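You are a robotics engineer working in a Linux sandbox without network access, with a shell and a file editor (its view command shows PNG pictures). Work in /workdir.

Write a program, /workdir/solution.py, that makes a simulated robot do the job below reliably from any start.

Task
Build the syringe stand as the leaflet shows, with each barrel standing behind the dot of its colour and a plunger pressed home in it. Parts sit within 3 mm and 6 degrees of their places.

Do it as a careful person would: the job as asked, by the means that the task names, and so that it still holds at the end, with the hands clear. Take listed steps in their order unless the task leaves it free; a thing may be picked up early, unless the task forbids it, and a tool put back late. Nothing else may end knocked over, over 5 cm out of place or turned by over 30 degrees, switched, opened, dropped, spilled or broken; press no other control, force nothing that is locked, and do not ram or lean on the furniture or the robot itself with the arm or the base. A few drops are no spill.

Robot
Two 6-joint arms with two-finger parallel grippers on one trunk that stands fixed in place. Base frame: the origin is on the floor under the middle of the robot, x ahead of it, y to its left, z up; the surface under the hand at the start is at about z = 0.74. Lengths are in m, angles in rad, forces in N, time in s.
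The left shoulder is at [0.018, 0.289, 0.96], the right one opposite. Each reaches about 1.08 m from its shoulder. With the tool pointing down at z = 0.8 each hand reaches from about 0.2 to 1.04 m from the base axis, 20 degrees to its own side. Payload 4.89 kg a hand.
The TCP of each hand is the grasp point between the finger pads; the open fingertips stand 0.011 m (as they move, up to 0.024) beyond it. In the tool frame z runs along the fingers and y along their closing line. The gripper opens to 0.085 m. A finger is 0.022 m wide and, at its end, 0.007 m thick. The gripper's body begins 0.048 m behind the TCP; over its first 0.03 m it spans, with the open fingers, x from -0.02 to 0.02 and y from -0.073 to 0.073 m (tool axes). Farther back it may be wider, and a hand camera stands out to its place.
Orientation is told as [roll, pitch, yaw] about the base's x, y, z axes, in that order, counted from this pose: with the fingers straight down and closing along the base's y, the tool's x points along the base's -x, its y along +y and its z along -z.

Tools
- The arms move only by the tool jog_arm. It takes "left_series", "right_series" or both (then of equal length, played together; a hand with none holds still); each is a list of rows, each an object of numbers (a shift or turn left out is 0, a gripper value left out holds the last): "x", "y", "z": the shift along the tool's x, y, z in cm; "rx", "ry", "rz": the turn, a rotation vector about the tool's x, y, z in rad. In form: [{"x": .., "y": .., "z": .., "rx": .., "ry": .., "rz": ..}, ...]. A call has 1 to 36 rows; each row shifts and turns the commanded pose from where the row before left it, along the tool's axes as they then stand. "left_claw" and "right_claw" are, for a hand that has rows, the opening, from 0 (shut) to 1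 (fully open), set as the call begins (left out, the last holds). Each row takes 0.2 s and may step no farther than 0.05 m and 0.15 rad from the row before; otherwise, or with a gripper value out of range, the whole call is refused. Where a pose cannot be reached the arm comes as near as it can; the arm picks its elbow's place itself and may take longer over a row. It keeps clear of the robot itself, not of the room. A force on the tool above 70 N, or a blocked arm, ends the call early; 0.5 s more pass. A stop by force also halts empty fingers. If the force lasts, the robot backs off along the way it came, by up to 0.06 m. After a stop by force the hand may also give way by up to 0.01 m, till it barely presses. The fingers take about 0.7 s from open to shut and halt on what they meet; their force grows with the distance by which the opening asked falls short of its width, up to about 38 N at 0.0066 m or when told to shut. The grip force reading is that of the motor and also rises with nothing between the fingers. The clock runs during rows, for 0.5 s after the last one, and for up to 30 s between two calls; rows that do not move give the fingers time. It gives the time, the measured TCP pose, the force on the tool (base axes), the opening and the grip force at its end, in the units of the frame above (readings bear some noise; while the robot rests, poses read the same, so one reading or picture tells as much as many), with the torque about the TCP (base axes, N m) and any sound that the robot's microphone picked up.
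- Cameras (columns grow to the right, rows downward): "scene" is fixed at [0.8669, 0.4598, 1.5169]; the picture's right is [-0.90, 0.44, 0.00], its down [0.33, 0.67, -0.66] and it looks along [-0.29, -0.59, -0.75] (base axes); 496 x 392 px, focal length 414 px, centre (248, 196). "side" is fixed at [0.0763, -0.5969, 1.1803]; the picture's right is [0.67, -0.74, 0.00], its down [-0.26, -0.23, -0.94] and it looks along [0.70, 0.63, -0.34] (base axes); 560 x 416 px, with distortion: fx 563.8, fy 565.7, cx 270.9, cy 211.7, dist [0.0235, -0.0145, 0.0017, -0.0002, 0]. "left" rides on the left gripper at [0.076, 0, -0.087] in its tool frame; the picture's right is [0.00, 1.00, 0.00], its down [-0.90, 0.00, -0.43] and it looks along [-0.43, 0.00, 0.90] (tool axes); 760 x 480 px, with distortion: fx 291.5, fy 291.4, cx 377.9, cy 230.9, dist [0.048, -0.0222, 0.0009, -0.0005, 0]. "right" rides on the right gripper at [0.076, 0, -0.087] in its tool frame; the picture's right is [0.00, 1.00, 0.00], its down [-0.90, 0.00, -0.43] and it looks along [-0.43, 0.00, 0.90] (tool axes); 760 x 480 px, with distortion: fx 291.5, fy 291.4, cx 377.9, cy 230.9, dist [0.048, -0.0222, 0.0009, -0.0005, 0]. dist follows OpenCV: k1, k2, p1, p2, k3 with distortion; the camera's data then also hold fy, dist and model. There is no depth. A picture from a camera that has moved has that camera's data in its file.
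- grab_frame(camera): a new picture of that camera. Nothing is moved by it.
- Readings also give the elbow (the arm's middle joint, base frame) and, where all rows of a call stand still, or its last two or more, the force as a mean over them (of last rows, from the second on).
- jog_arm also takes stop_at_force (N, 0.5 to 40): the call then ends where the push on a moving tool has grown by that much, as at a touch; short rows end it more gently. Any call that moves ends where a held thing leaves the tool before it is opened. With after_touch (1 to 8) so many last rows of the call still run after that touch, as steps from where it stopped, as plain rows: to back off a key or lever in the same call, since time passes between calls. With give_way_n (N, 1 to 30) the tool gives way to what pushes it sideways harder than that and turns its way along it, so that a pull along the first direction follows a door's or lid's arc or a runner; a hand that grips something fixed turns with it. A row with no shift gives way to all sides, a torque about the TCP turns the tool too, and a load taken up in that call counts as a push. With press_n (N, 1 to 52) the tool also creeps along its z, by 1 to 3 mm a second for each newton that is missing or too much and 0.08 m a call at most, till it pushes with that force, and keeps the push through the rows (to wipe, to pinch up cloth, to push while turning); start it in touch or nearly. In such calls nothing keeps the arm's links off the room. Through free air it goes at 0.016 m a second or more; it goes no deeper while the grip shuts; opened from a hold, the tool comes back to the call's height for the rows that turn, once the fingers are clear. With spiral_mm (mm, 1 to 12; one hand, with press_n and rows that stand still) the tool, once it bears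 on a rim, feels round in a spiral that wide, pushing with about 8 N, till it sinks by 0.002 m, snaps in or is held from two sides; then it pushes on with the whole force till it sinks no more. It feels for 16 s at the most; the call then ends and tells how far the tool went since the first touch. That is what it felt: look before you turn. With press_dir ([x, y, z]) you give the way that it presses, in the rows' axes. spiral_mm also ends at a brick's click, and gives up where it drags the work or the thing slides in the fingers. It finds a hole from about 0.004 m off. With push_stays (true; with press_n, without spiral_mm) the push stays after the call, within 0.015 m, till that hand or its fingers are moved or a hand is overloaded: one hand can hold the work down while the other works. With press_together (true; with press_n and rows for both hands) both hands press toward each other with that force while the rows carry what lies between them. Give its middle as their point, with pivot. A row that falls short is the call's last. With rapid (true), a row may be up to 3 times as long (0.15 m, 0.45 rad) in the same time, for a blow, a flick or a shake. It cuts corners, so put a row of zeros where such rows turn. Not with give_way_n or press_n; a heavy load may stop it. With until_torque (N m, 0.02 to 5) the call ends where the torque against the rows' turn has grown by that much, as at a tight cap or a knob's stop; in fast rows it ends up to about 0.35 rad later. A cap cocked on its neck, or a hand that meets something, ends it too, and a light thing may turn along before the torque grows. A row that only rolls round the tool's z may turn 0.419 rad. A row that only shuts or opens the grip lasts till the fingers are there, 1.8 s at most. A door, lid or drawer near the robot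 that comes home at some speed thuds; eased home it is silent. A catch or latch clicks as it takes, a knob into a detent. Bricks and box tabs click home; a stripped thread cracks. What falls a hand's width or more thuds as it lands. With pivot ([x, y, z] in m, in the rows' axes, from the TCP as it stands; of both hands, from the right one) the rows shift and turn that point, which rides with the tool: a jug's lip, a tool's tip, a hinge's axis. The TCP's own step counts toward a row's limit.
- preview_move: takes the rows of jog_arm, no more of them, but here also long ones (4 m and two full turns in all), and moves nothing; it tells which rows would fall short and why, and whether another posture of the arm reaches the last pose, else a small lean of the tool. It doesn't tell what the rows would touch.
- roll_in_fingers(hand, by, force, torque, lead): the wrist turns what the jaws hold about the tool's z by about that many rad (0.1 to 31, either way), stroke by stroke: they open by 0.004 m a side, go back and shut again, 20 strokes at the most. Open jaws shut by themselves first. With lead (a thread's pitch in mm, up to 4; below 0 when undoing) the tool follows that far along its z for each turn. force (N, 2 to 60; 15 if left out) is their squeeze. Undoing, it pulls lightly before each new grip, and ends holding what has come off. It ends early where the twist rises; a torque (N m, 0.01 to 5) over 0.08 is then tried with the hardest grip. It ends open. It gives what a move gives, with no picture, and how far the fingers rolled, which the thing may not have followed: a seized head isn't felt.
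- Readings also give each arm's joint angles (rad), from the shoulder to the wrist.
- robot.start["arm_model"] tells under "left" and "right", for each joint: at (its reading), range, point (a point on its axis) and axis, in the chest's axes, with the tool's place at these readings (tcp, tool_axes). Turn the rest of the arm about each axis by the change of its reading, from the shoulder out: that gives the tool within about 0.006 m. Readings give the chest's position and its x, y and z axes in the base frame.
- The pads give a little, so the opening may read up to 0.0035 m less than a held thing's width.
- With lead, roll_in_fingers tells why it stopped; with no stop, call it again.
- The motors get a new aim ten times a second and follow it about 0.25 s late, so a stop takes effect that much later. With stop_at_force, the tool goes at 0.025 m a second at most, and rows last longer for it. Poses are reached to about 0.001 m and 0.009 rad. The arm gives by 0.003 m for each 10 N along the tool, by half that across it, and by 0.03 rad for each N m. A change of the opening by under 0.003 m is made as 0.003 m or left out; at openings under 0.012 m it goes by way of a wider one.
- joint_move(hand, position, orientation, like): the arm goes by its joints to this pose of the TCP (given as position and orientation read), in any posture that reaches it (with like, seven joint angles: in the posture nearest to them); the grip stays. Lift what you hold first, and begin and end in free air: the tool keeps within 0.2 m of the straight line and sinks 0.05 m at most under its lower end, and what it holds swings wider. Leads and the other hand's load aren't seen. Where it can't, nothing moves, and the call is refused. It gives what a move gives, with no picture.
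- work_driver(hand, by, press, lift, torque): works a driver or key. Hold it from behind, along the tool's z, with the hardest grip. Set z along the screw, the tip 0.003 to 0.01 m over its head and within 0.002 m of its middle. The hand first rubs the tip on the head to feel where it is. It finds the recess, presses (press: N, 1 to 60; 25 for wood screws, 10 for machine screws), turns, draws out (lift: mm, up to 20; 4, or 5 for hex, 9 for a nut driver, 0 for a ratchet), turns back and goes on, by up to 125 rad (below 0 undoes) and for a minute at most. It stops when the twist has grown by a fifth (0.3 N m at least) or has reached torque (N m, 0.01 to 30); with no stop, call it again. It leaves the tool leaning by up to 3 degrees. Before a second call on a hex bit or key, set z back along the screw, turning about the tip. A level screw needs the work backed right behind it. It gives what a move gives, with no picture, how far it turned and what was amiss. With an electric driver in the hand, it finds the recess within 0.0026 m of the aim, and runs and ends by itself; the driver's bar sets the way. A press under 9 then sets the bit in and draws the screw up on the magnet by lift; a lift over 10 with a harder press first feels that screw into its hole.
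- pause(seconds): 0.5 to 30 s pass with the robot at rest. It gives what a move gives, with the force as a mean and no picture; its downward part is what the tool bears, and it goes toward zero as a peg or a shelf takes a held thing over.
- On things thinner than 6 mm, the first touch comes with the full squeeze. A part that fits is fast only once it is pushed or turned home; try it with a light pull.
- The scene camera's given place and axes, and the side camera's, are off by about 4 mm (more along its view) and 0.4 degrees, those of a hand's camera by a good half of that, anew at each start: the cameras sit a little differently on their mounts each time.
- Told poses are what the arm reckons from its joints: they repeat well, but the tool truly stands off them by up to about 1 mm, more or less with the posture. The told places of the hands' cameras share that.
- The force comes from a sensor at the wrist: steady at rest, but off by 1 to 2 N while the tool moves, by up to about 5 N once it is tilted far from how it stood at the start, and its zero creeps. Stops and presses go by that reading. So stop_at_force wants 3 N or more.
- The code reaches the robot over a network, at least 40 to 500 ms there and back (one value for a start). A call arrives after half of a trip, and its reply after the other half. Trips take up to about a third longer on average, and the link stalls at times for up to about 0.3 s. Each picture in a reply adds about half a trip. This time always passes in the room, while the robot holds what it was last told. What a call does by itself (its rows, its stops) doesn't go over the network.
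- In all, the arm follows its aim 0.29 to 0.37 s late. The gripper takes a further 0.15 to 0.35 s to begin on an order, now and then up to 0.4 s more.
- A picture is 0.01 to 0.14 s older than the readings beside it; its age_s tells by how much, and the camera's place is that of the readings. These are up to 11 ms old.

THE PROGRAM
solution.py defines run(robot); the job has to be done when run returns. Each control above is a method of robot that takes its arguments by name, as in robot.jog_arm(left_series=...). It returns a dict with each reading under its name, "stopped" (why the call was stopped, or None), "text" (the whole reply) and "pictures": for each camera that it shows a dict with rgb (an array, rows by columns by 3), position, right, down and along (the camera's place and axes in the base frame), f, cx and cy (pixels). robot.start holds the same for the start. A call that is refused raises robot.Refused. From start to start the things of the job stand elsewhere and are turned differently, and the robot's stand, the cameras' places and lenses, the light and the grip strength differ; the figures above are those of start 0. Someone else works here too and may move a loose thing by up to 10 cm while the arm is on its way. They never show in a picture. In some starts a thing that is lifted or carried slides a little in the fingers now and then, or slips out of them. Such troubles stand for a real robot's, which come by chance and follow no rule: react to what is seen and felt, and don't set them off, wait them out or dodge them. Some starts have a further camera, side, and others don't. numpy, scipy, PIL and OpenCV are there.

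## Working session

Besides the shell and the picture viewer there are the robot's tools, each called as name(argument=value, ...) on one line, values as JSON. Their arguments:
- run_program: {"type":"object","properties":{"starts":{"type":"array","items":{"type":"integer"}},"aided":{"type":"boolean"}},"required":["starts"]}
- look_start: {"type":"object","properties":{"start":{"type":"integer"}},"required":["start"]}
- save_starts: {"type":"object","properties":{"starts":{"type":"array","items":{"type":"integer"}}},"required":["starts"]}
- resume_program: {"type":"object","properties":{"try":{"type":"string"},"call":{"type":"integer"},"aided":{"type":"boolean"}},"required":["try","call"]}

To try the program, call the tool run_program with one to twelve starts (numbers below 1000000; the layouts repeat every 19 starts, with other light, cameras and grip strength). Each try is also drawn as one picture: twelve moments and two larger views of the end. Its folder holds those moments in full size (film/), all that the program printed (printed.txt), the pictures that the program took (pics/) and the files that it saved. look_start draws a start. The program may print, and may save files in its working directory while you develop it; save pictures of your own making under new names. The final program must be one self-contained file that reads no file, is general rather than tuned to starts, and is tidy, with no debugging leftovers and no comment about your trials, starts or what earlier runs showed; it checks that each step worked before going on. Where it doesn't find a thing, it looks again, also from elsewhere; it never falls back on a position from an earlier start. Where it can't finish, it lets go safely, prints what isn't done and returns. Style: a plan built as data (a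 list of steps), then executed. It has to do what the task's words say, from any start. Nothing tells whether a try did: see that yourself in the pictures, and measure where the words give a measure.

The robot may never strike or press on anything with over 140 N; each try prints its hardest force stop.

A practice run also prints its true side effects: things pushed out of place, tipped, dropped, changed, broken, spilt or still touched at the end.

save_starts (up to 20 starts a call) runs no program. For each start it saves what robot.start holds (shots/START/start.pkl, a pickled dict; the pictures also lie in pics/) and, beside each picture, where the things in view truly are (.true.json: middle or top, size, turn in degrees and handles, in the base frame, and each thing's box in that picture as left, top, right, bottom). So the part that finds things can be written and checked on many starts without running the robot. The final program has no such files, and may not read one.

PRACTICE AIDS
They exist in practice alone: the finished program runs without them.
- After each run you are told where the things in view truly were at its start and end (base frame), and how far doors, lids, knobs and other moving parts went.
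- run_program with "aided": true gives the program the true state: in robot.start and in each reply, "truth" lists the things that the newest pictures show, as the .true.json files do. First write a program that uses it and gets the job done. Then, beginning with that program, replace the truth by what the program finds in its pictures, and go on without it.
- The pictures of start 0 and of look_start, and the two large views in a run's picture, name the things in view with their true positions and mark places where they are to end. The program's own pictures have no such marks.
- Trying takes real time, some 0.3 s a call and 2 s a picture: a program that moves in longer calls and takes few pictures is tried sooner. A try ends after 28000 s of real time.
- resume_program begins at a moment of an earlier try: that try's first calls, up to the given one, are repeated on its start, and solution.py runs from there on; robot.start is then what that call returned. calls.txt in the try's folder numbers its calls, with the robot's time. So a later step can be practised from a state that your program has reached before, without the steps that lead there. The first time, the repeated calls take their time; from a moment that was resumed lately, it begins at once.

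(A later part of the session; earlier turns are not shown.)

```bash
cd /workdir && cat dev/src/00* dev/src/10* dev/src/20* dev/src/30* 2>/dev/null
```

```text
"""Builds the syringe stand: two posts, the rail, four barrels and four plungers.

The hand cameras find the things by colour and then fit models of their edges. Grips are chosen by a search over
tilts and directions of the hand that weighs the room round it and the reach of the arm.
Lengths are in m, angles in rad, forces in N; poses are 4 x 4 matrices.
"""
import itertools
from dataclasses import dataclass
from functools import cached_property, lru_cache

import cv2
import numpy as np
from scipy.spatial.transform import Rotation

# ---------------------------------------------------------------------------------------------------- poses

UP = np.array([0.0, 0.0, 1.0])
FINGERS_DOWN = np.diag([-1.0, 1.0, -1.0])
DEG = np.pi / 180


def frame(position=(0, 0, 0), axes=np.eye(3)):
    pose = np.eye(4)
    pose[:3, :3], pose[:3, 3] = axes, position
    return pose


def level(x, y, z, yaw=0.0):
    c, s = np.cos(yaw), np.sin(yaw)
    return frame((x, y, z), [[c, -s, 0], [s, c, 0], [0, 0, 1]])


def nudge(change):
    """The pose for a shift (first three numbers) and a rotation vector (last three)."""
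    return frame(change[:3], Rotation.from_rotvec(change[3:]).as_matrix())


def inverse(pose):
    return frame(-pose[:3, :3].T @ pose[:3, 3], pose[:3, :3].T)


def carry(pose, points):
    return np.asarray(points) @ pose[:3, :3].T + pose[:3, 3]


def shifted(pose, by):
    return frame(pose[:3, 3] + by, pose[:3, :3])


def raised(pose, by):
    return shifted(pose, UP * by)


def backed(pose, by):
    return shifted(pose, -pose[:3, 2] * by)


def yaw_of(pose):
    return np.arctan2(pose[1, 0], pose[0, 0])


def lean_of(pose):
    return np.arccos(np.clip(pose[2, 2], -1, 1))


def wrap(angle, period=2 * np.pi):
    return (angle + period / 2) % period - period / 2


def apart(a, b):
    return np.linalg.norm(a[:3, 3] - b[:3, 3])


def turn_between(a, b):
    return np.arccos(np.clip((np.trace(a[:3, :3].T @ b[:3, :3]) - 1) / 2, -1, 1))


def tool_pose(position, angles):
    return frame(position, Rotation.from_euler("xyz", angles).as_matrix() @ FINGERS_DOWN)


def tool_angles(pose):
    return Rotation.from_matrix(pose[:3, :3] @ FINGERS_DOWN).as_euler("xyz")


def aimed(point, tilt, heading, ahead):
    """The tool leans by tilt toward the heading, and the point lies so far ahead of the TCP."""
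    return backed(tool_pose(point, (0, -tilt, heading)), ahead)


def between(a, b, step, turn):
    """Poses from a (left out) to b; the wrist never turns through its rear, where its joint ends."""
    start, end = tool_angles(a), tool_angles(b)
    count = max(1, int(np.ceil(max(apart(a, b) / step, np.abs(end - start).sum() / turn) - 1e-6)))
    return [tool_pose(a[:3, 3] + (b[:3, 3] - a[:3, 3]) * k, start + (end - start) * k)
            for k in np.arange(1, count + 1) / count]


def along(corners, step, turn):
    return [pose for a, b in zip(corners, corners[1:]) for pose in between(a, b, step, turn)]


def spaced(low, high, step):
    return np.linspace(low, high, max(2, int(np.ceil((high - low) / step)) + 1))


# ---------------------------------------------------------------------------------------------------- the kit

TABLE = 0.74
CLEAR_HEIGHT = TABLE + 0.16         # above all parts, wherever they stand
SLAB = 0.036                        # height of the base and of the drying blocks
HOLE_ROW, DOT_ROW, DOT_RADIUS = 0.010, -0.0237, 0.0077
POST_HOLES = (-0.112, 0.112)
BARREL_HOLES = (-0.069, -0.023, 0.023, 0.069)
COLOURS = ("red", "yellow", "green", "blue")
REST_HEIGHT = 0.012
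LEAFLET_LEAN = 25 * DEG

# Height of each part's foot over the table once it is built in.
SEATED = {"post": 0.026, "rail": 0.078, "barrel": 0.007, "plunger": 0.040}
# The places in a drying block: kind, x, y, height of the foot, turn.
BLOCK_SLOTS = (("post", 0.0, -0.052, 0.026, 0.0),
               ("barrel", 0.025, 0.002, 0.007, 90 * DEG), ("barrel", -0.025, 0.052, 0.007, 0.0),
               ("plunger", -0.025, 0.002, 0.004, 0.0), ("plunger", 0.025, 0.052, 0.004, 0.0))


@dataclass(frozen=True, eq=False)
class Solid:
    """A box, or a drum round its z axis that may be oval and may widen toward its top."""
    pose: np.ndarray
    half: np.ndarray
    round: bool = False
    flare: float = 1.0


def box(x, y, z):
    low, high = np.array([x, y, z], float).T
    return Solid(frame((low + high) / 2), (high - low) / 2)


def drum(low, high, radius, across=None, flare=1.0):
    return Solid(frame((0, 0, (low + high) / 2)), np.array([radius, across or radius, (high - low) / 2]), True, flare)


def leaflet_face(width=0.42, length=0.292):
    foot = nudge([0, 0, 0, -LEAFLET_LEAN, 0, 0])
    return Solid(foot @ frame((0, 0.001, length / 2)), np.array([width / 2, 0.001, length / 2]))


SOLIDS = {
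    "base": [box((-0.13, 0.13), (-0.0425, 0.0425), (0, SLAB))],
    "block": [box((-0.0475, 0.0475), (-0.0725, 0.0725), (0, SLAB))],
    "rail": [box((-0.127, 0.127), (-0.017, 0.017), (0, 0.010))],
    "rest": [box((x - 0.006, x + 0.006), (-0.03, 0.03), (0, REST_HEIGHT)) for x in (-0.092, 0.092)]
            + [box((-0.086, 0.086), (-0.006, 0.006), (0, 0.004))],
    "leaflet": [leaflet_face()],
    "post": [drum(0, 0.010, 0.0048), drum(0.010, 0.052, 0.009), drum(0.052, 0.0615, 0.0048)],
    "barrel": [drum(0, 0.020, 0.0007, flare=4), drum(0.020, 0.029, 0.0047), drum(0.029, 0.113, 0.0087),
               drum(0.113, 0.115, 0.017, 0.0105)],
    "plunger": [drum(0, 0.008, 0.0068), box((-0.0062, 0.0062), (-0.0007, 0.0007), (0.008, 0.098)),
                box((-0.0007, 0.0007), (-0.0062, 0.0062), (0.008, 0.098)), drum(0.098, 0.1005, 0.0095)],
}
LENGTH = {"post": 0.0615, "rail": 0.010, "barrel": 0.115, "plunger": 0.1005}
GRIP_WIDTH = {"post": 0.018, "rail": 0.034, "barrel": 0.0174, "plunger": 0.0127}
# Circles on top faces (holes, dots, the bore): x, y, z, radius.
RINGS = {
    "base": [(x, DOT_ROW, SLAB, DOT_RADIUS) for x in BARREL_HOLES],
    "block": [(x, y, SLAB, 0.0078 if kind == "plunger" else 0.0056) for kind, x, y, _, _ in BLOCK_SLOTS],
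    "rail": [(x, 0, 0.010, 0.0097) for x in BARREL_HOLES] + [(x, 0, 0.010, 0.006) for x in POST_HOLES],
    "barrel": [(0, 0, 0.115, 0.0078)],
}


def placed_solids(kind, pose):
    return [Solid(pose @ s.pose, s.half, s.round, s.flare) for s in SOLIDS[kind]]


@dataclass(eq=False)
class Thing:
    """Its place is counted from its holder (a block, the base, a barrel, a hand), or else from the robot."""
    kind: str
    place: np.ndarray
    holder: object = None
    colour: str = ""

    @property
    def pose(self):
        return self.holder.pose @ self.place if self.holder else self.place

    @property
    def name(self):
        return f"{self.colour} {self.kind}".strip()

    @property
    def tone(self):
        """What colour it is found by; the rest is found by the rail on it."""
        return self.colour or ("rail" if self.kind == "rest" else self.kind)

    @property
    def solids(self):
        return placed_solids(self.kind, self.pose)

    def put(self, pose, holder):
        self.holder, self.place = holder, inverse(holder.pose) @ pose if holder else pose

    def rides_on(self, other):
        return self is other or self.holder is other or (isinstance(self.holder, Thing) and self.holder.rides_on(other))


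@lru_cache(None)
def skin(kind):
    """Points on the surface of a thing, for telling how near the hand comes."""
    points = []
    for solid in SOLIDS[kind]:
        a, b, c = solid.half
        if solid.round:
            turns = np.linspace(0, 2 * np.pi, 20 if c < 0.002 else 10, endpoint=False)
            grid = [(a * np.cos(t), b * np.sin(t), z) for t in turns for z in spaced(-c, c, 0.008)] + [(0, 0, c)]
        else:
            step = {"leaflet": 0.015, "rail": 0.005}.get(kind, 0.008)
            grid = itertools.product(spaced(-a, a, step), spaced(-b, b, step),
                                     spaced(-c, c, step) if c > SLAB else [c])
        points.append(carry(solid.pose, list(grid)))
    return np.vstack(points)


# ---------------------------------------------------------------------------------------------------- the hand's shape

FULL_OPENING = 0.0853
FINGERTIP = 0.024                   # beyond the TCP, with the jaws nearly shut


def link(start, end, half_width, half_thickness):
    """A bar between two points (y, z) of the tool's middle plane."""
    (y0, z0), (y1, z1) = start, end
    pose = nudge([0, (y0 + y1) / 2, (z0 + z1) / 2, np.arctan2(y0 - y1, z1 - z0), 0, 0])
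    return Solid(pose, np.array([half_width, half_thickness, np.hypot(y1 - y0, z1 - z0) / 2 + half_thickness * 0.8]))


@lru_cache(64)
def hand_solids(opening):
    """The half of the gripper on the side of +y, in the tool frame; the other half mirrors it."""
    pad = opening / 2
    swing = pad - 0.0057
    joint = (0.0132 + swing, -0.0775 + np.sqrt(0.0575 ** 2 - swing ** 2))
    z = joint[1] + 0.0335
    crank = 0.67 - 0.8 * opening / FULL_OPENING
    return [box((-0.011, 0.011), (pad, pad + 0.008), (z - 0.0265, z + 0.011)),
            box((-0.0075, 0.0075), (pad + 0.006, pad + 0.0135), (z - 0.03, z + 0.005)),
            box((-0.0135, 0.0135), (pad + 0.002, pad + 0.030), (z - 0.046, z - 0.030)),
            link((0.0132, -0.0775), joint, 0.0185, 0.006),
            link((0.0306 + 0.0318 * np.cos(crank), -0.0835 + 0.0318 * np.sin(crank)), (pad + 0.0255, z - 0.039),
                 0.0145, 0.0065),
            box((-0.015, 0.015), (0, 0.024), (-0.075, -0.048)),
            box((-0.015, 0.015), (0, 0.056), (-0.098, -0.062)),
            box((-0.038, 0.038), (0, 0.038), (-0.30, -0.095)),
            box((-0.056, -0.03), (0, 0.014), (-0.12, -0.08)),
            Solid(nudge([0.082, 0, -0.0995, 0, -25.5 * DEG, 0]), np.array([0.0135, 0.0135, 0.0125])),
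            box((0.035, 0.07), (0, 0.006), (-0.13, -0.105))]


def gripper_solids(pose, opening):
    """The fingers and the palm, which the hand's own camera sees."""
    return [Solid(pose @ level(0, 0, 0, turn) @ half.pose, half.half)
            for half in hand_solids(round(opening, 3))[:7] for turn in (0, np.pi)]


def rod_solid(start, end, radius):
    axes = Rotation.align_vectors([end - start], [UP])[0].as_matrix()
    return Solid(frame((start + end) / 2, axes), np.array([radius, radius, np.linalg.norm(end - start) / 2]), True)


def box_gap(points, solids):
    """The least distance from the points to the boxes round the solids; below zero inside."""
    if not len(points):
        return np.inf
    poses, halves = np.array([s.pose for s in solids]), np.array([s.half for s in solids])
    beyond = np.abs((points[None] - poses[:, None, :3, 3]) @ poses[:, :3, :3]) - halves[:, None]
    return (np.linalg.norm(np.maximum(beyond, 0), axis=2) + np.minimum(beyond.max(axis=2), 0)).min()


def lowest(pose, solids):
    return min((pose @ s.pose)[2, 3] - np.abs((pose @ s.pose)[2, :3]) @ s.half for s in solids)


def rod_gap(points, start, end):
    along = np.clip((points - start) @ (end - start) / ((end - start) @ (end - start)), 0, 1)
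    return np.linalg.norm(points - start - along[:, None] * (end - start), axis=1).min()


class Arm:
    """The build of one arm: how far it reaches and where its wrist and forearm then lie."""

    def __init__(self, model, chest):
        point, axis = np.array(model["point"]) + chest, np.array(model["axis"])
        across = axis[1]
        in_plane = point - np.outer(point @ across, across)
        self.shoulder = point[0]
        self.upper, self.fore = np.linalg.norm(in_plane[3] - in_plane[1]), np.linalg.norm(in_plane[4] - in_plane[3])
        self.aside = (point[5] - point[0]) @ across
        self.wrist = abs((point[6] - point[5]) @ axis[5])
        self.tool = abs((np.array(model["tcp"]) + chest - point[5]) @ axis[6])

    def posture(self, pose):
        """The reach to spare at this tool pose (below zero: out of reach), and the links as (start, end, radius)."""
        centre = pose[:3, 3] - self.tool * pose[:3, 2]
        out = centre - self.shoulder
        distance = np.hypot(out[0], out[1])
        if distance < 0.24:
            return -1.0, []
        heading = np.arctan2(out[1], out[0]) - np.arcsin(self.aside / distance)
        across = np.array([-np.sin(heading), np.cos(heading), 0])
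        forward = np.cross(pose[:3, 2], across)
        twist = wrap(tool_angles(pose)[2] - heading)
        if np.linalg.norm(forward) < 0.45 or abs(twist) > 160 * DEG:
            return -1.0, []
        forward /= np.linalg.norm(forward)
        bend = centre - self.wrist * forward
        end = bend - self.aside * across
        span = np.linalg.norm(end - self.shoulder)
        spare = min(self.upper + self.fore - span, span - 0.25)
        if spare < 0:
            return spare, []
        line = (end - self.shoulder) / span
        foot = (self.upper ** 2 - self.fore ** 2 + span ** 2) / (2 * span)
        elbow = self.shoulder + foot * line + np.sqrt(max(self.upper ** 2 - foot ** 2, 0)) * np.cross(line, across)
        return spare, [(centre + 0.02 * forward, bend - 0.02 * forward, 0.045),
                       (bend, end - 0.15 * self.aside * across, 0.045), (end, elbow, 0.045)]


# ---------------------------------------------------------------------------------------------------- room and reach

MIN_REACH, MIN_GAP = 0.012, 0.002
APPROACH = 0.045                    # the last stretch to a part, along the fingers
HOVER = 0.008                       # of a part's foot over the hole that it goes into
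# How far a part is lifted to be free of a block; how high over its seat its foot meets the first hole.
DRAW_OUT = {"post": 0.018, "rail": 0.02, "barrel": 0.037, "plunger": 0.04}
ENTRY = {"post": 0.010, "rail": 0.0095, "barrel": 0.081, "plunger": 0.082}
JAW_PLAY = {"post": 0.014, "rail": 0.016, "barrel": 0.011, "plunger": 0.013}
TIP_GRIPS = ((2.0, 65, 0.0205), (2.1, 60, 0.0215), (2.2, 70, 0.020), (2.4, 55, 0.0225))     # cost, tilt, point ahead


class Room:
    """Tells how much room a hand has among some things, between two side bounds and beside the other arm's rods."""

    def __init__(self, things, sides, rods):
        self.points = np.vstack([carry(t.pose, skin(t.kind)) for t in things] + [np.zeros((0, 3))])
        self.sides, self.rods = sides, rods

    def gap(self, pose, opening, load=()):
        solids = hand_solids(round(opening, 3))
        local = (self.points - pose[:3, 3]) @ pose[:3, :3]
        near = local[(np.abs(local) < (0.17, 0.12, 0.3)).all(axis=1) & (local[:, 2] < 0.17)]
        gap = box_gap(near, load) if load else np.inf
        near = near[(near[:, 2] < 0.06) & (near[:, 0] < 0.13)]
        near[:, 1] = np.abs(near[:, 1])
        return min(gap, box_gap(near, solids), lowest(pose, solids + list(load)) - TABLE + 0.001)

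    def arm_gap(self, pose, links):
        """The room of wrist and forearm, less the margin that they need beyond the hand's."""
        gap = min(min(z - TABLE, y - self.sides[0], self.sides[1] - y) - radius for *ends, radius in links for _, y, z in ends)
        for start, end, radius in links if len(self.points) else ():
            gap = min(gap, rod_gap(self.points, start, end) - radius)
        own = [(np.linspace(start, end, 8), radius) for start, end, radius in links + [(pose[:3, 3], links[0][0], 0.07)]]
        for (points, thickness), (start, end, radius) in itertools.product(own, self.rods):
            gap = min(gap, rod_gap(points, start, end) - radius - thickness)
        return gap - 0.012

    def margins(self, arm, stations, load=()):
        """The least room and the least reach to spare over stations (pose, opening)."""
        postures = [arm.posture(pose) for pose, _ in stations]
        reach = min(spare for spare, _ in postures)
        if reach < 0:
            return -1.0, reach
        gap = np.inf
        for pose, opening in stations:
            gap = min(gap, self.gap(pose, opening, load)) if gap > 0 else gap
        for (pose, _), (_, links) in zip(stations, postures):
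            gap = min(gap, self.arm_gap(pose, links)) if gap > 0 else gap
        return gap, reach


def risk(gap, reach):
    if gap < MIN_GAP or reach < MIN_REACH:
        return np.inf
    return 3 * np.exp(-(gap - MIN_GAP) / 0.0025) + 2 * np.exp(-(reach - MIN_REACH) / 0.015)


# ---------------------------------------------------------------------------------------------------- grips

@lru_cache(None)
def plain_grips(kind):
    """Grips as (cost, tool pose in the part's frame at heading zero), cheapest first. Barrels and plungers are taken by
    their shafts, with the hand leaning so that the fingers pass under the flange or thumb disc. The dear grips, with
    the very fingertips, are for parts that lie flat."""
    if kind == "rail":
        grips = [(cost + abs(tilt) / 40 + abs(x) / 0.06, aimed((x, 0, 0.005), tilt * DEG, 0, ahead + slope * abs(tilt)))
                 for cost, ahead, slope in ((0, 0.015, 0.00007), (2, 0.020, 0.00018))
                 for tilt in (0, -15, 15, -30, 30, -40) for x in (0, -0.023, 0.023, -0.046, 0.046)]
        return sorted(grips, key=lambda grip: grip[0])
    tilts, best, ahead = ((10, 20, 30, 40), 30, 0.010) if kind == "post" else ((35, 40, 45, 50, 55), 48, 0.012)
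    options = sorted((abs(tilt - best) / 30, tilt, ahead) for tilt in tilts) + list(TIP_GRIPS)
    return [(cost, aimed((0, 0, grip_height(kind, tilt * DEG)), tilt * DEG, 0, ahead)) for cost, tilt, ahead in options]


def grip_height(kind, tilt):
    if kind == "post":
        return 0.035
    overhang = {"barrel": 0.0123, "plunger": 0.0101}[kind]
    return LENGTH[kind] - 0.0025 - (0.011 / np.cos(tilt) + overhang) / np.tan(tilt)


def release_height(kind, grip):
    """How far over its seat a part is let go, so that the fingers stay off the rail or the flange below."""
    floor = {"barrel": ENTRY["barrel"], "plunger": ENTRY["plunger"]}.get(kind)
    if floor is None:
        return 0.0
    return max(0.0, floor + 0.004 - lowest(grip, hand_solids(round(GRIP_WIDTH[kind], 3))[:1]))


def pick_stations(kind, tool):
    wide, shut = GRIP_WIDTH[kind] + JAW_PLAY[kind], GRIP_WIDTH[kind]
    return ([(tool, wide), (tool, shut)] + [(backed(tool, APPROACH * k / 4), wide) for k in (1, 2, 3, 4)]
            + [(raised(tool, 0.015), shut), (raised(tool, 0.03), shut), (raised(backed(tool, APPROACH), 0.025), wide),
               (raised(tool, max(0.06, CLEAR_HEIGHT - TABLE - 0.1)), shut)])


def way_out(kind, tool):
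    """How the opened hand leaves a part. From a barrel it goes level, so that the flange rides down the fingers."""
    if kind != "barrel":
        return [backed(tool, APPROACH)]
    back = -tool[:3, 2] * (1, 1, 0)
    clear = shifted(tool, 0.028 * back / np.linalg.norm(back))
    return [clear, backed(clear, 0.025)]


def place_stations(kind, seat, grip):
    wide, shut = GRIP_WIDTH[kind] + JAW_PLAY[kind] * 0.7, GRIP_WIDTH[kind]
    tool = raised(seat @ grip, release_height(kind, grip))
    return ([(tool, wide), (tool, shut), (raised(tool, 0.015), shut)]
            + [(pose, wide) for pose in along([tool] + way_out(kind, tool), 0.015, 0.1)]
            + [(raised(seat @ grip, ENTRY[kind] + HOVER + 0.012), shut)])


def seat_turns(kind):
    """The turns about its axis at which a part sits as the leaflet shows."""
    return (0.0, np.pi) if kind in ("rail", "barrel") else np.arange(0, 360, 15) * DEG


def placing_risk(arm, room, kind, seat, grip):
    """The best (cost, turn of the seat) for building in a part that is held so."""
    best = (np.inf, 0.0)
    options = [(heading_cost(arm, seat @ level(0, 0, 0, turn) @ grip, kind), turn) for turn in seat_turns(kind)]
    for cost, turn in sorted(options):
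        if cost < best[0]:
            stations = place_stations(kind, seat @ level(0, 0, 0, turn), grip)
            best = min(best, (cost + risk(*room.margins(arm, stations)), turn))
    return best


def heading_cost(arm, tool, kind):
    """Against a twisted wrist, and against one that crosses to the other arm's side."""
    out = tool[:3, 3] - arm.shoulder
    twist = abs(wrap(tool_angles(tool)[2] - np.arctan2(out[1], out[0]) / 2))
    crossing = max(0, -np.sign(arm.shoulder[1]) * backed(tool, arm.tool)[1, 3] - 0.03)
    return (0.3 if kind == "rail" else 0.8) * twist ** 2 + 60 * crossing ** 2 + 4 * (twist > (150 if kind == "rail" else 95) * DEG)


def choose_grip(hands, room, part, seat, bound=np.inf, whim=lambda: 0):
    """The best (cost, hand, grip) under the bound for taking the part and building it in."""
    kind, best = part.kind, (bound, None, None)
    turns = (0.0, np.pi) if kind == "rail" else np.arange(0, 360, 15 if kind != "barrel" else 7.5) * DEG
    for (cost, plain), hand in itertools.product(plain_grips(kind), hands):
        placing = None
        cost += 2 * abs(part.pose[1, 3] - hand.arm.shoulder[1]) * (kind != "rail")
        for turn in turns:
            grip = level(0, 0, 0, turn) @ plain
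            total = cost + heading_cost(hand.arm, part.pose @ grip, kind) + whim()
            if total < best[0]:
                total += risk(*room.margins(hand.arm, pick_stations(kind, part.pose @ grip)))
            if total < best[0]:
                if placing is None or kind in ("rail", "barrel"):
                    placing = placing_risk(hand.arm, room, kind, seat, grip)[0]
                if total + placing < best[0]:
                    best = (total + placing, hand, grip)
    return best
```

```bash
cd /workdir && cat dev/src/40* dev/src/45* dev/src/50*
```

```text
# ---------------------------------------------------------------------------------------------------- pictures

# Colours as tones (see View.tones) less those of the table, which cancels the light: the middle and the width of each.
TONES = {
    "table": ((0, 0, 0), (0.07, 0.05, 0.6)),
    "base": ((-0.14, -0.55, -0.25), (0.11, 0.17, 0.4)),
    "block": ((-0.41, -0.03, -0.4), (0.09, 0.06, 0.35)),
    "rail": ((0.1, -0.75, -1.25), (0.17, 0.3, 0.4)),
    "leaflet": ((-0.31, -0.11, 0.1), (0.07, 0.06, 0.35)),
    "post": ((0.2, -0.95, -1.3), (0.18, 0.38, 0.55)),
    "plunger": ((-0.3, -0.04, -0.15), (0.1, 0.07, 0.6)),
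    "red": ((1.5, -0.1, -1.2), (0.5, 0.4, 0.7)),
    "yellow": ((-0.08, -1.8, -0.6), (0.15, 0.5, 0.45)),
    "green": ((-1.5, -0.45, -1.0), (0.55, 0.25, 0.6)),
    "blue": ((-0.35, 1.45, -1.2), (0.6, 0.5, 0.7)),
}


def camera_pose(picture):
    axes = np.column_stack([picture["right"], picture["down"], picture["along"]])
    return frame(picture["position"], Rotation.from_matrix(axes).as_matrix())


def first_hit(eye, rays, solids, swell=0.0):
    """For each ray from the eye, the multiple of it at which it first meets one of the solids."""
    nearest = np.full(len(rays), np.inf)
    for solid in solids:
        half = np.maximum(solid.half + swell, 1e-4)
        start = (eye - solid.pose[:3, 3]) @ solid.pose[:3, :3] / half
        along = rays @ solid.pose[:3, :3] / half + 1e-9
        enter, leave = (-np.sign(along) - start) / along, (np.sign(along) - start) / along
        if solid.round:
            a, b = (along[:, :2] ** 2).sum(axis=1), along[:, :2] @ start[:2]
            root = np.sqrt(np.maximum(b ** 2 - a * (start[:2] @ start[:2] - 1), 0))
            enter[:, :2], leave[:, :2] = ((-b - root) / a)[:, None], ((-b + root) / a)[:, None]
        enter, leave = enter.max(axis=1), leave.min(axis=1)
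        nearest = np.where((enter < leave) & (enter > 0), np.minimum(nearest, enter), nearest)
    return nearest


class View:
    """A picture from a hand camera, freed of distortion, with the parts of the robot that may show in it."""

    def __init__(self, picture, hand, robot_solids):
        self.hand, self.told, self.robot_solids = hand, camera_pose(picture), robot_solids
        self.correction = np.eye(4)
        self.focal = np.array([picture["f"], picture.get("fy", picture["f"])])
        self.centre = np.array([picture["cx"], picture["cy"]]) - 0.5
        self.size = np.array(picture["rgb"].shape[1::-1])
        lens = np.array([[self.focal[0], 0, self.centre[0]], [0, self.focal[1], self.centre[1]], [0, 0, 1]])
        maps = cv2.initUndistortRectifyMap(lens, np.array(picture.get("dist", np.zeros(5)), float), None, lens,
                                           tuple(map(int, self.size)), cv2.CV_32FC1)
        self.rgb = cv2.remap(np.float32(picture["rgb"]), *maps, cv2.INTER_CUBIC, borderMode=cv2.BORDER_REPLICATE)

    @property
    def pose(self):
        return self.correction @ self.told @ self.hand.mount_error

    @property
    def eye(self):
        return self.pose[:3, 3]

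    @cached_property
    def tones(self):
        """For each pixel the logarithms of red over green, of blue over green and of the brightness."""
        logs = np.log(cv2.GaussianBlur(self.rgb, (0, 0), 0.8).clip(0) + 6)
        return np.dstack([logs[..., 0] - logs[..., 1], logs[..., 2] - logs[..., 1], logs.mean(axis=2)])

    def likeness(self, colour, pixels):
        """From 0 to 1: how well the pixels agree with a colour."""
        middle, width = np.float32(TONES[colour])
        offset = (look_up(self.tones, pixels) - self.hand.table_tone - middle) / width
        return 1 / (1 + ((offset ** 2).sum(axis=-1) / 4) ** 3)

    def project(self, points):
        local = carry(inverse(self.pose), points)
        return local[..., :2] / np.maximum(local[..., 2:], 1e-3) * self.focal + self.centre

    def inside(self, pixels):
        return ((pixels >= 6) & (pixels <= self.size - 7)).all(axis=-1)

    def sees(self, points, solids):
        """Which of the points lie in the picture, hidden neither by the solids nor by the robot."""
        rays = points - self.eye
        return (self.inside(self.project(points)) & (first_hit(self.eye, rays, solids, -0.0003) > 0.998)
                & (first_hit(self.eye, rays, self.robot_solids, 0.0005) > 1))

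    def depths(self, solids):
        """A depth picture, at a quarter of the size, of the solids and the robot."""
        pixels = np.dstack(np.meshgrid(*(np.arange(0, n, 4) for n in self.size)))
        rays = np.dstack([(pixels - self.centre) / self.focal, np.ones(pixels.shape[:2])]) @ self.pose[:3, :3].T
        hits = first_hit(self.eye, rays.reshape(-1, 3), solids + self.robot_solids, 0.002)
        return np.float32(np.minimum(hits, 9).reshape(pixels.shape[:2]))


def look_up(image, pixels):
    """The image's values at the pixels, for an array of pixels of any shape."""
    flat = np.float32(pixels).reshape(-1, 2)
    padded = np.resize(flat, (len(flat) // 1000 + 1, 1000, 2))
    values = cv2.remap(image, padded, None, cv2.INTER_LINEAR, borderMode=cv2.BORDER_REPLICATE)
    return values.reshape(-1, *image.shape[2:])[:len(flat)].reshape(*pixels.shape[:-1], *image.shape[2:])


# ---------------------------------------------------------------------------------------------------- fitting edges

RODS = ("post", "barrel", "plunger")
CLEAR_EDGE = 0.08                   # change of colour per pixel, as a share of the brightness
MOUNT_SPREAD = np.array([0.003] * 3 + [0.3 * DEG] * 3)


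def circle(centre, radius, across):
    turns = np.linspace(0, 2 * np.pi, max(12, int((radius + across) / 0.0006)), endpoint=False)
    cos, sin = np.cos(turns), np.sin(turns)
    return np.c_[radius * cos, across * sin, 0 * cos] + centre, np.c_[-radius * sin, across * cos, 0 * cos]


def line(start, end, step):
    count = max(1, int(np.linalg.norm(end - start) / step))
    return start + np.outer((np.arange(count) + 0.5) / count, end - start), np.tile(end - start, (count, 1))


@lru_cache(None)
def creases(kind):
    """Points on the fixed edges of a thing, and their directions. Edges that lie in the table's shade are left out."""
    edges = [circle((x, y, z), radius, radius) for x, y, z, radius in RINGS.get(kind, ())]
    for solid in SOLIDS[kind]:
        a, b, c = solid.half
        if solid.round:
            edges += [circle(carry(solid.pose, (0, 0, z)), a * k, b * k) for z, k in ((-c, 1), (c, solid.flare))]
            continue
        corners = carry(solid.pose, np.array(list(itertools.product((-a, a), (-b, b), (-c, c)))))
        for first, second in itertools.combinations(range(8), 2):
            start, end = corners[first], corners[second]
            shaded = kind in ("base", "block", "rest") and max(start[2], end[2]) < 0.001
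            if first ^ second in (1, 2, 4) and np.linalg.norm(end - start) > 0.007 and not shaded:
                edges.append(line(start, end, 0.012 if kind == "leaflet" else 0.004))
    return tuple(np.vstack(column) for column in zip(*edges))


def outline(thing, eye):
    """The edges that the thing shows to the eye, were nothing in the way. Of round parts only the silhouette counts."""
    local_eye, edges = carry(inverse(thing.pose), eye), [creases(thing.kind)]
    for solid in SOLIDS[thing.kind]:
        radius, _, half = solid.half
        if solid.round and half > 0.002:
            for side in (-1, 1):
                turn = np.arctan2(local_eye[1], local_eye[0]) + side * np.arccos(min(1, radius / np.hypot(*local_eye[:2])))
                out = radius * np.array([np.cos(turn), np.sin(turn), 0])
                edges.append(line(*carry(solid.pose, [out - half * UP, out * solid.flare + half * UP]), 0.003))
    points, directions = (np.vstack(column) for column in zip(*edges))
    if thing.kind in RODS:
        across = np.cross(points - local_eye, directions)
        across *= 0.0008 / np.linalg.norm(across, axis=1, keepdims=True)
        free = [np.isinf(first_hit(local_eye, points + k * across - local_eye, SOLIDS[thing.kind])) for k in (-1, 1)]
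        points, directions = points[free[0] | free[1]], directions[free[0] | free[1]]
    return carry(thing.pose, points), directions @ thing.pose[:3, :3].T


def edge_samples(view, group, scene, offsets):
    """For the visible edge points of a group of things: the points, how their pixels move across the edge when they
    move in space, and the change of colour at these offsets (pixels) across the edge."""
    points, directions = (np.vstack(column) for column in zip(*(outline(thing, view.eye) for thing in group)))
    seen = view.sees(points, [solid for thing in scene for solid in thing.solids])
    points, directions = points[seen], directions[seen]
    pixels = view.project(points)
    motion = np.stack([view.project(points + 1e-5 * axis) - pixels for axis in np.eye(3)], axis=2) / 1e-5
    along = np.einsum("npk,nk->np", motion, directions)
    along /= np.linalg.norm(along, axis=1, keepdims=True) + 1e-12
    across = along[:, ::-1] * (-1, 1)
    spots = pixels[:, None] + np.r_[offsets[0] - [1, 0.5], offsets, offsets[-1] + [0.5, 1]][:, None] * across[:, None]
    colours = sum(look_up(view.rgb, spots + k * along[:, None]) for k in (-1, 0, 1)) / 3
    change = np.linalg.norm(colours[:, 4:] - colours[:, :-4], axis=2) / 2
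    brightness = colours.mean(axis=2)
    return points, np.einsum("np,npk->nk", across, motion), change, change / (brightness[:, 2:-2] + 25)


def leverage(points, slopes, pivot):
    """How far the edge pixels move for each of the six motions about the pivot."""
    return np.hstack([slopes @ pivot[:3, :3], np.cross(points - pivot[:3, 3], slopes) @ pivot[:3, :3]])


def nearest_edges(change, contrast, offsets):
    """The offset and the contrast of the edge that each point most likely belongs to."""
    peak = (change[:, 1:-1] >= change[:, :-2]) & (change[:, 1:-1] > change[:, 2:])
    merit = peak * np.minimum(contrast[:, 1:-1], 2 * CLEAR_EDGE) * np.exp(-(offsets[1:-1] / offsets[-1]) ** 2)
    rows, best = np.arange(len(change)), merit.argmax(axis=1) + 1
    before, at, after = (change[rows, best + k] for k in (-1, 0, 1))
    fine = np.clip((after - before) / (2 * (2 * at - before - after) + 1e-9), -0.5, 0.5)
    return offsets[best] + 0.5 * fine, contrast[rows, best] * peak.any(axis=1)


def fit(views, group, scene, pivot, spread, calibrate=False):
    """Moves the first thing of the group, with all that rides on it, until the group's edges lie on those of the
    pictures. The spread tells how far it may be off in each motion about the pivot. With calibrate the camera's seat
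    on the hand is fitted too. Gives the share of the edges that were found, lengthwise or crosswise, whichever is less."""
    thing, hand, first_pose = group[0], views[0].hand, group[0].pose
    spread = np.r_[spread, MOUNT_SPREAD] if calibrate else np.array(spread)
    moved, chance = np.zeros(len(spread)), np.random.default_rng(0)
    for reach, scatter in ((20, 1.0), (8, 0.3), (3.5, 0), (2.5, 0), (2, 0), (2, 0)):
        offsets = np.arange(-reach, reach + 0.1, 0.5)
        samples = [edge_samples(view, group, scene, offsets) for view in views]
        here = pivot @ nudge(moved[:6])
        lever = np.vstack([np.hstack([leverage(points, slopes, here), -leverage(points, slopes, view.pose)])
                           for view, (points, slopes, _, _) in zip(views, samples)])[:, :len(spread)] * spread
        change, contrast = (np.vstack([sample[k] for sample in samples]) for k in (2, 3))
        if len(lever) < 12:
            return 0.0
        prior = moved / np.maximum(spread, 1e-12)
        if scatter:
            trials = chance.normal(size=(3000, len(spread))) * scatter * chance.uniform(0, 1.3, (3000, 1))
            merit = cv2.GaussianBlur(np.float32(np.minimum(contrast / CLEAR_EDGE, 1.5)), (0, 0), 3 * scatter + 1, sigmaY=0.01)
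            columns = np.clip(np.rint(2 * (trials @ lever.T + reach)), 0, len(offsets) - 1).astype(int)
            scores = merit[np.arange(len(lever)), columns].mean(axis=1) - 0.003 * ((trials + prior) ** 2).sum(axis=1)
            step = trials[scores.argmax()]
        else:
            found, clearness = nearest_edges(change, contrast, offsets)
            step = np.zeros(len(spread))
            for _ in range(5):
                weights = np.minimum(clearness / CLEAR_EDGE, 1) ** 2 / (1 + ((found - lever @ step) / (0.25 * reach)) ** 2) ** 2
                weighted = lever.T * weights
                step = np.linalg.solve(weighted @ lever + np.eye(len(spread)), weighted @ found - prior)
        moved += step * spread
        thing.put(pivot @ nudge(moved[:6]) @ inverse(pivot) @ first_pose, thing.holder)
        if calibrate:
            hand.mount_error = nudge(moved[6:])
    matched = (np.abs(found - lever @ step) < 1) & (clearness > CLEAR_EDGE / 2)
    if thing.kind in RODS:
        return matched.mean()
    weights = (np.vstack([slopes for _, slopes, _, _ in samples]) @ thing.pose[:3, :2]) ** 2
    return (matched @ weights / (weights.sum(axis=0) + 5 * weights.max())).min()


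# ---------------------------------------------------------------------------------------------------- searching by colour

CELL = 0.003
GROUND = np.dstack(np.meshgrid(np.arange(0.3, 1.2, CELL), np.arange(-0.78, 0.78, CELL)))
# What a thing shows from above: length, width, and the heights over the table at which that face may lie.
FACES = {"base": (0.26, 0.085, (SLAB,)), "block": (0.095, 0.145, (SLAB,)), "leaflet": (0.42, 0.03, (0.0,)),
         "rest": (0.254, 0.034, (REST_HEIGHT + 0.010,)), "rail": (0.254, 0.034, (0.010, 0.022, 0.046)), "post": (0.05, 0.018, (0.009, 0.045)),
         "barrel": (0.095, 0.018, (0.009, 0.027, 0.045)), "plunger": (0.092, 0.013, (0.008, 0.027, 0.044))}


def table_tone(view):
    """Most of what lies before the robot is bare table."""
    points = grid(spaced(0.55, 0.9, 0.01), spaced(-0.4, 0.4, 0.01), [TABLE])
    return np.median(look_up(view.tones, view.project(points[view.sees(points, [])])), axis=0)


def ground_maps(views, colour, heights, known):
    """For each height a map from above of where the pictures show the colour, leaving out the known things."""
    total, count = np.zeros((2, len(heights), *GROUND.shape[:2]), np.float32)
    for view in views:
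        depths = view.depths([solid for thing in known for solid in thing.solids])
        for layer, height in enumerate(heights):
            points = np.dstack([GROUND, np.full(GROUND.shape[:2], TABLE + height)])
            pixels = view.project(points)
            seen = view.inside(pixels) & (look_up(depths, pixels / 4) > 8)
            total[layer] += seen * view.likeness(colour, pixels)
            count[layer] += seen
    return total / np.maximum(count, 1)


def table_top(views):
    """The cells of the map that lie on the table."""
    bare = cv2.morphologyEx(np.uint8(ground_maps(views, "table", [0], [])[0] > 0.6), cv2.MORPH_OPEN, np.ones((5, 5)))
    outlines = cv2.findContours(bare, cv2.RETR_EXTERNAL, cv2.CHAIN_APPROX_SIMPLE)[0]
    return cv2.fillConvexPoly(0 * bare, cv2.convexHull(max(outlines, key=cv2.contourArea)), 1)


def face_template(kind, yaw):
    """Counts the colour inside a rectangle for it, and the colour in a rim round it against it."""
    length, width, _ = FACES[kind]
    reach = np.ceil(np.hypot(length + 0.024, width + 0.024) / 2 / CELL)
    x, y = np.meshgrid(*[np.arange(-reach, reach + 1) * CELL] * 2)
    along, across = x * np.cos(yaw) + y * np.sin(yaw), x * np.sin(yaw) - y * np.cos(yaw)
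    beyond = np.maximum(abs(along) - length / 2, abs(across) - width / 2)
    inner = np.clip(0.5 - beyond / CELL, 0, 1)
    rim = np.clip(0.5 - (beyond - 0.012) / CELL, 0, 1) - inner
    if kind == "leaflet":           # it rises from this strip and hides what is behind
        rim = 3 * rim * (across < 0)
    return np.float32(inner / inner.sum() - rim / max(rim.sum(), inner.sum()))


def likely_faces(views, thing, known, area, most):
    """The poses at which the thing's upper face may lie, best first; a half turn is left open."""
    length, width, heights = FACES[thing.kind]
    maps = ground_maps(views, thing.tone, heights, known)
    if thing.kind not in RODS:
        maps = [cv2.morphologyEx(ground, cv2.MORPH_CLOSE, np.ones((7, 7))) for ground in maps]
    best, choice = np.zeros(GROUND.shape[:2]), np.zeros((*GROUND.shape[:2], 2))
    for yaw in np.arange(0, np.pi, 0.012 / max(length, width)):
        template = face_template(thing.kind, yaw)
        for height, ground in zip(heights, maps):
            score = cv2.filter2D(ground, -1, template, borderType=cv2.BORDER_CONSTANT)
            choice[score > best] = height, yaw
            best = np.maximum(best, score)
    best, faces = best * area, []
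    while len(faces) < most and best.max() > 0.15:
        cell = np.unravel_index(best.argmax(), best.shape)
        faces.append(level(*GROUND[cell], TABLE + choice[cell][0], choice[cell][1]))
        best[np.linalg.norm(GROUND - GROUND[cell], axis=2) < max(0.03, length / 3)] = 0
    return faces


def poses_under(kind, face):
    """The two poses, a half turn apart, of a thing whose upper face lies so."""
    if kind in RODS:
        middle = LENGTH[kind] - FACES[kind][0] / 2 if kind != "post" else LENGTH[kind] / 2
        local = frame((-middle, 0, 0), [[0, 0, 1], [1, 0, 0], [0, 1, 0]])
    else:
        local = frame((0, -FACES[kind][1] / 2 * (kind == "leaflet"), -FACES[kind][2][0]))
    return [face @ level(0, 0, 0, turn) @ local for turn in (0, np.pi)]


def colour_share(views, colour, points, scene):
    """How well the colour shows at those of the points that are in sight."""
    solids = [solid for thing in scene for solid in thing.solids]
    shares = np.concatenate([view.likeness(colour, view.project(points))[view.sees(points, solids)] for view in views])
    return shares.sum() / (len(shares) + 1)


def grid(xs, ys, zs):
    return np.array(list(itertools.product(xs, ys, zs)))


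@lru_cache(None)
def patches(kind):
    """Points on a thing at which its own colour shows."""
    if kind in RODS:
        return grid([0], [0], spaced({"post": 0.013, "barrel": 0.032, "plunger": 0.012}[kind], LENGTH[kind] - 0.012, 0.004))
    if kind == "leaflet":
        return carry(SOLIDS[kind][0].pose, grid(spaced(-0.2, 0.2, 0.02), [-0.002], (-0.138, 0.138)))
    if kind == "rest":
        return patches("rail") + REST_HEIGHT * UP
    a, b, c = SOLIDS[kind][0].half
    return grid(spaced(0.005 - a, a - 0.005, 0.015), (0.0045 - b, b - 0.0045), [2 * c])


def shows(views, thing, scene, colour=""):
    """How well the thing's colour shows where the thing is thought to be."""
    others = [other for other in scene if other.tone != thing.tone or apart(other.pose, thing.pose) > 0.015]
    return colour_share(views, colour or thing.tone, carry(thing.pose, patches(thing.kind)), others)


def dot_colours(views, base, scene):
    """For each barrel hole and each colour, how well that colour shows in the hole's dot."""
    dots = [carry(base.pose, grid((x - 0.002, x + 0.002), (DOT_ROW - 0.002, DOT_ROW + 0.002), [SLAB])) for x in BARREL_HOLES]
    return np.array([[colour_share(views, colour, dot, scene) for colour in COLOURS] for dot in dots])


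def best_match(table):
    """The colour for each row of the table, each colour used once, and the worst agreement."""
    order = max(itertools.permutations(range(4)), key=lambda order: table[range(4), order].sum())
    return [COLOURS[k] for k in order], table[range(4), order].min()


def on_table(millimetres, degrees):
    """The spread of a thing that stands on a level top."""
    return np.array([millimetres / 1000, millimetres / 1000, 0.001, 0, 0, degrees * DEG])


def search(views, group, known, area):
    """Puts the first thing of the group, which stands upright, where the pictures show it best; gives that merit."""
    thing, scene, found = group[0], group + known, [(0.0, group[0].place)]
    for face in likely_faces(views, thing, known, area, 3):
        for pose in poses_under(thing.kind, face):
            thing.place = pose
            if thing.kind == "leaflet" and pose[:2, 1] @ pose[:2, 3] < 0:
                continue
            fit(views, group, scene, thing.pose, on_table(12, 5))
            merit = fit(views, group, scene, thing.pose, on_table(4, 2)) * shows(views, thing, scene)
            if thing.kind == "base":
                merit *= 0.5 + 0.5 * dot_colours(views, thing, scene).max(axis=1).mean()
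            found.append((merit, thing.place))
    merit, thing.place = max(found, key=lambda entry: entry[0])
    return merit
```

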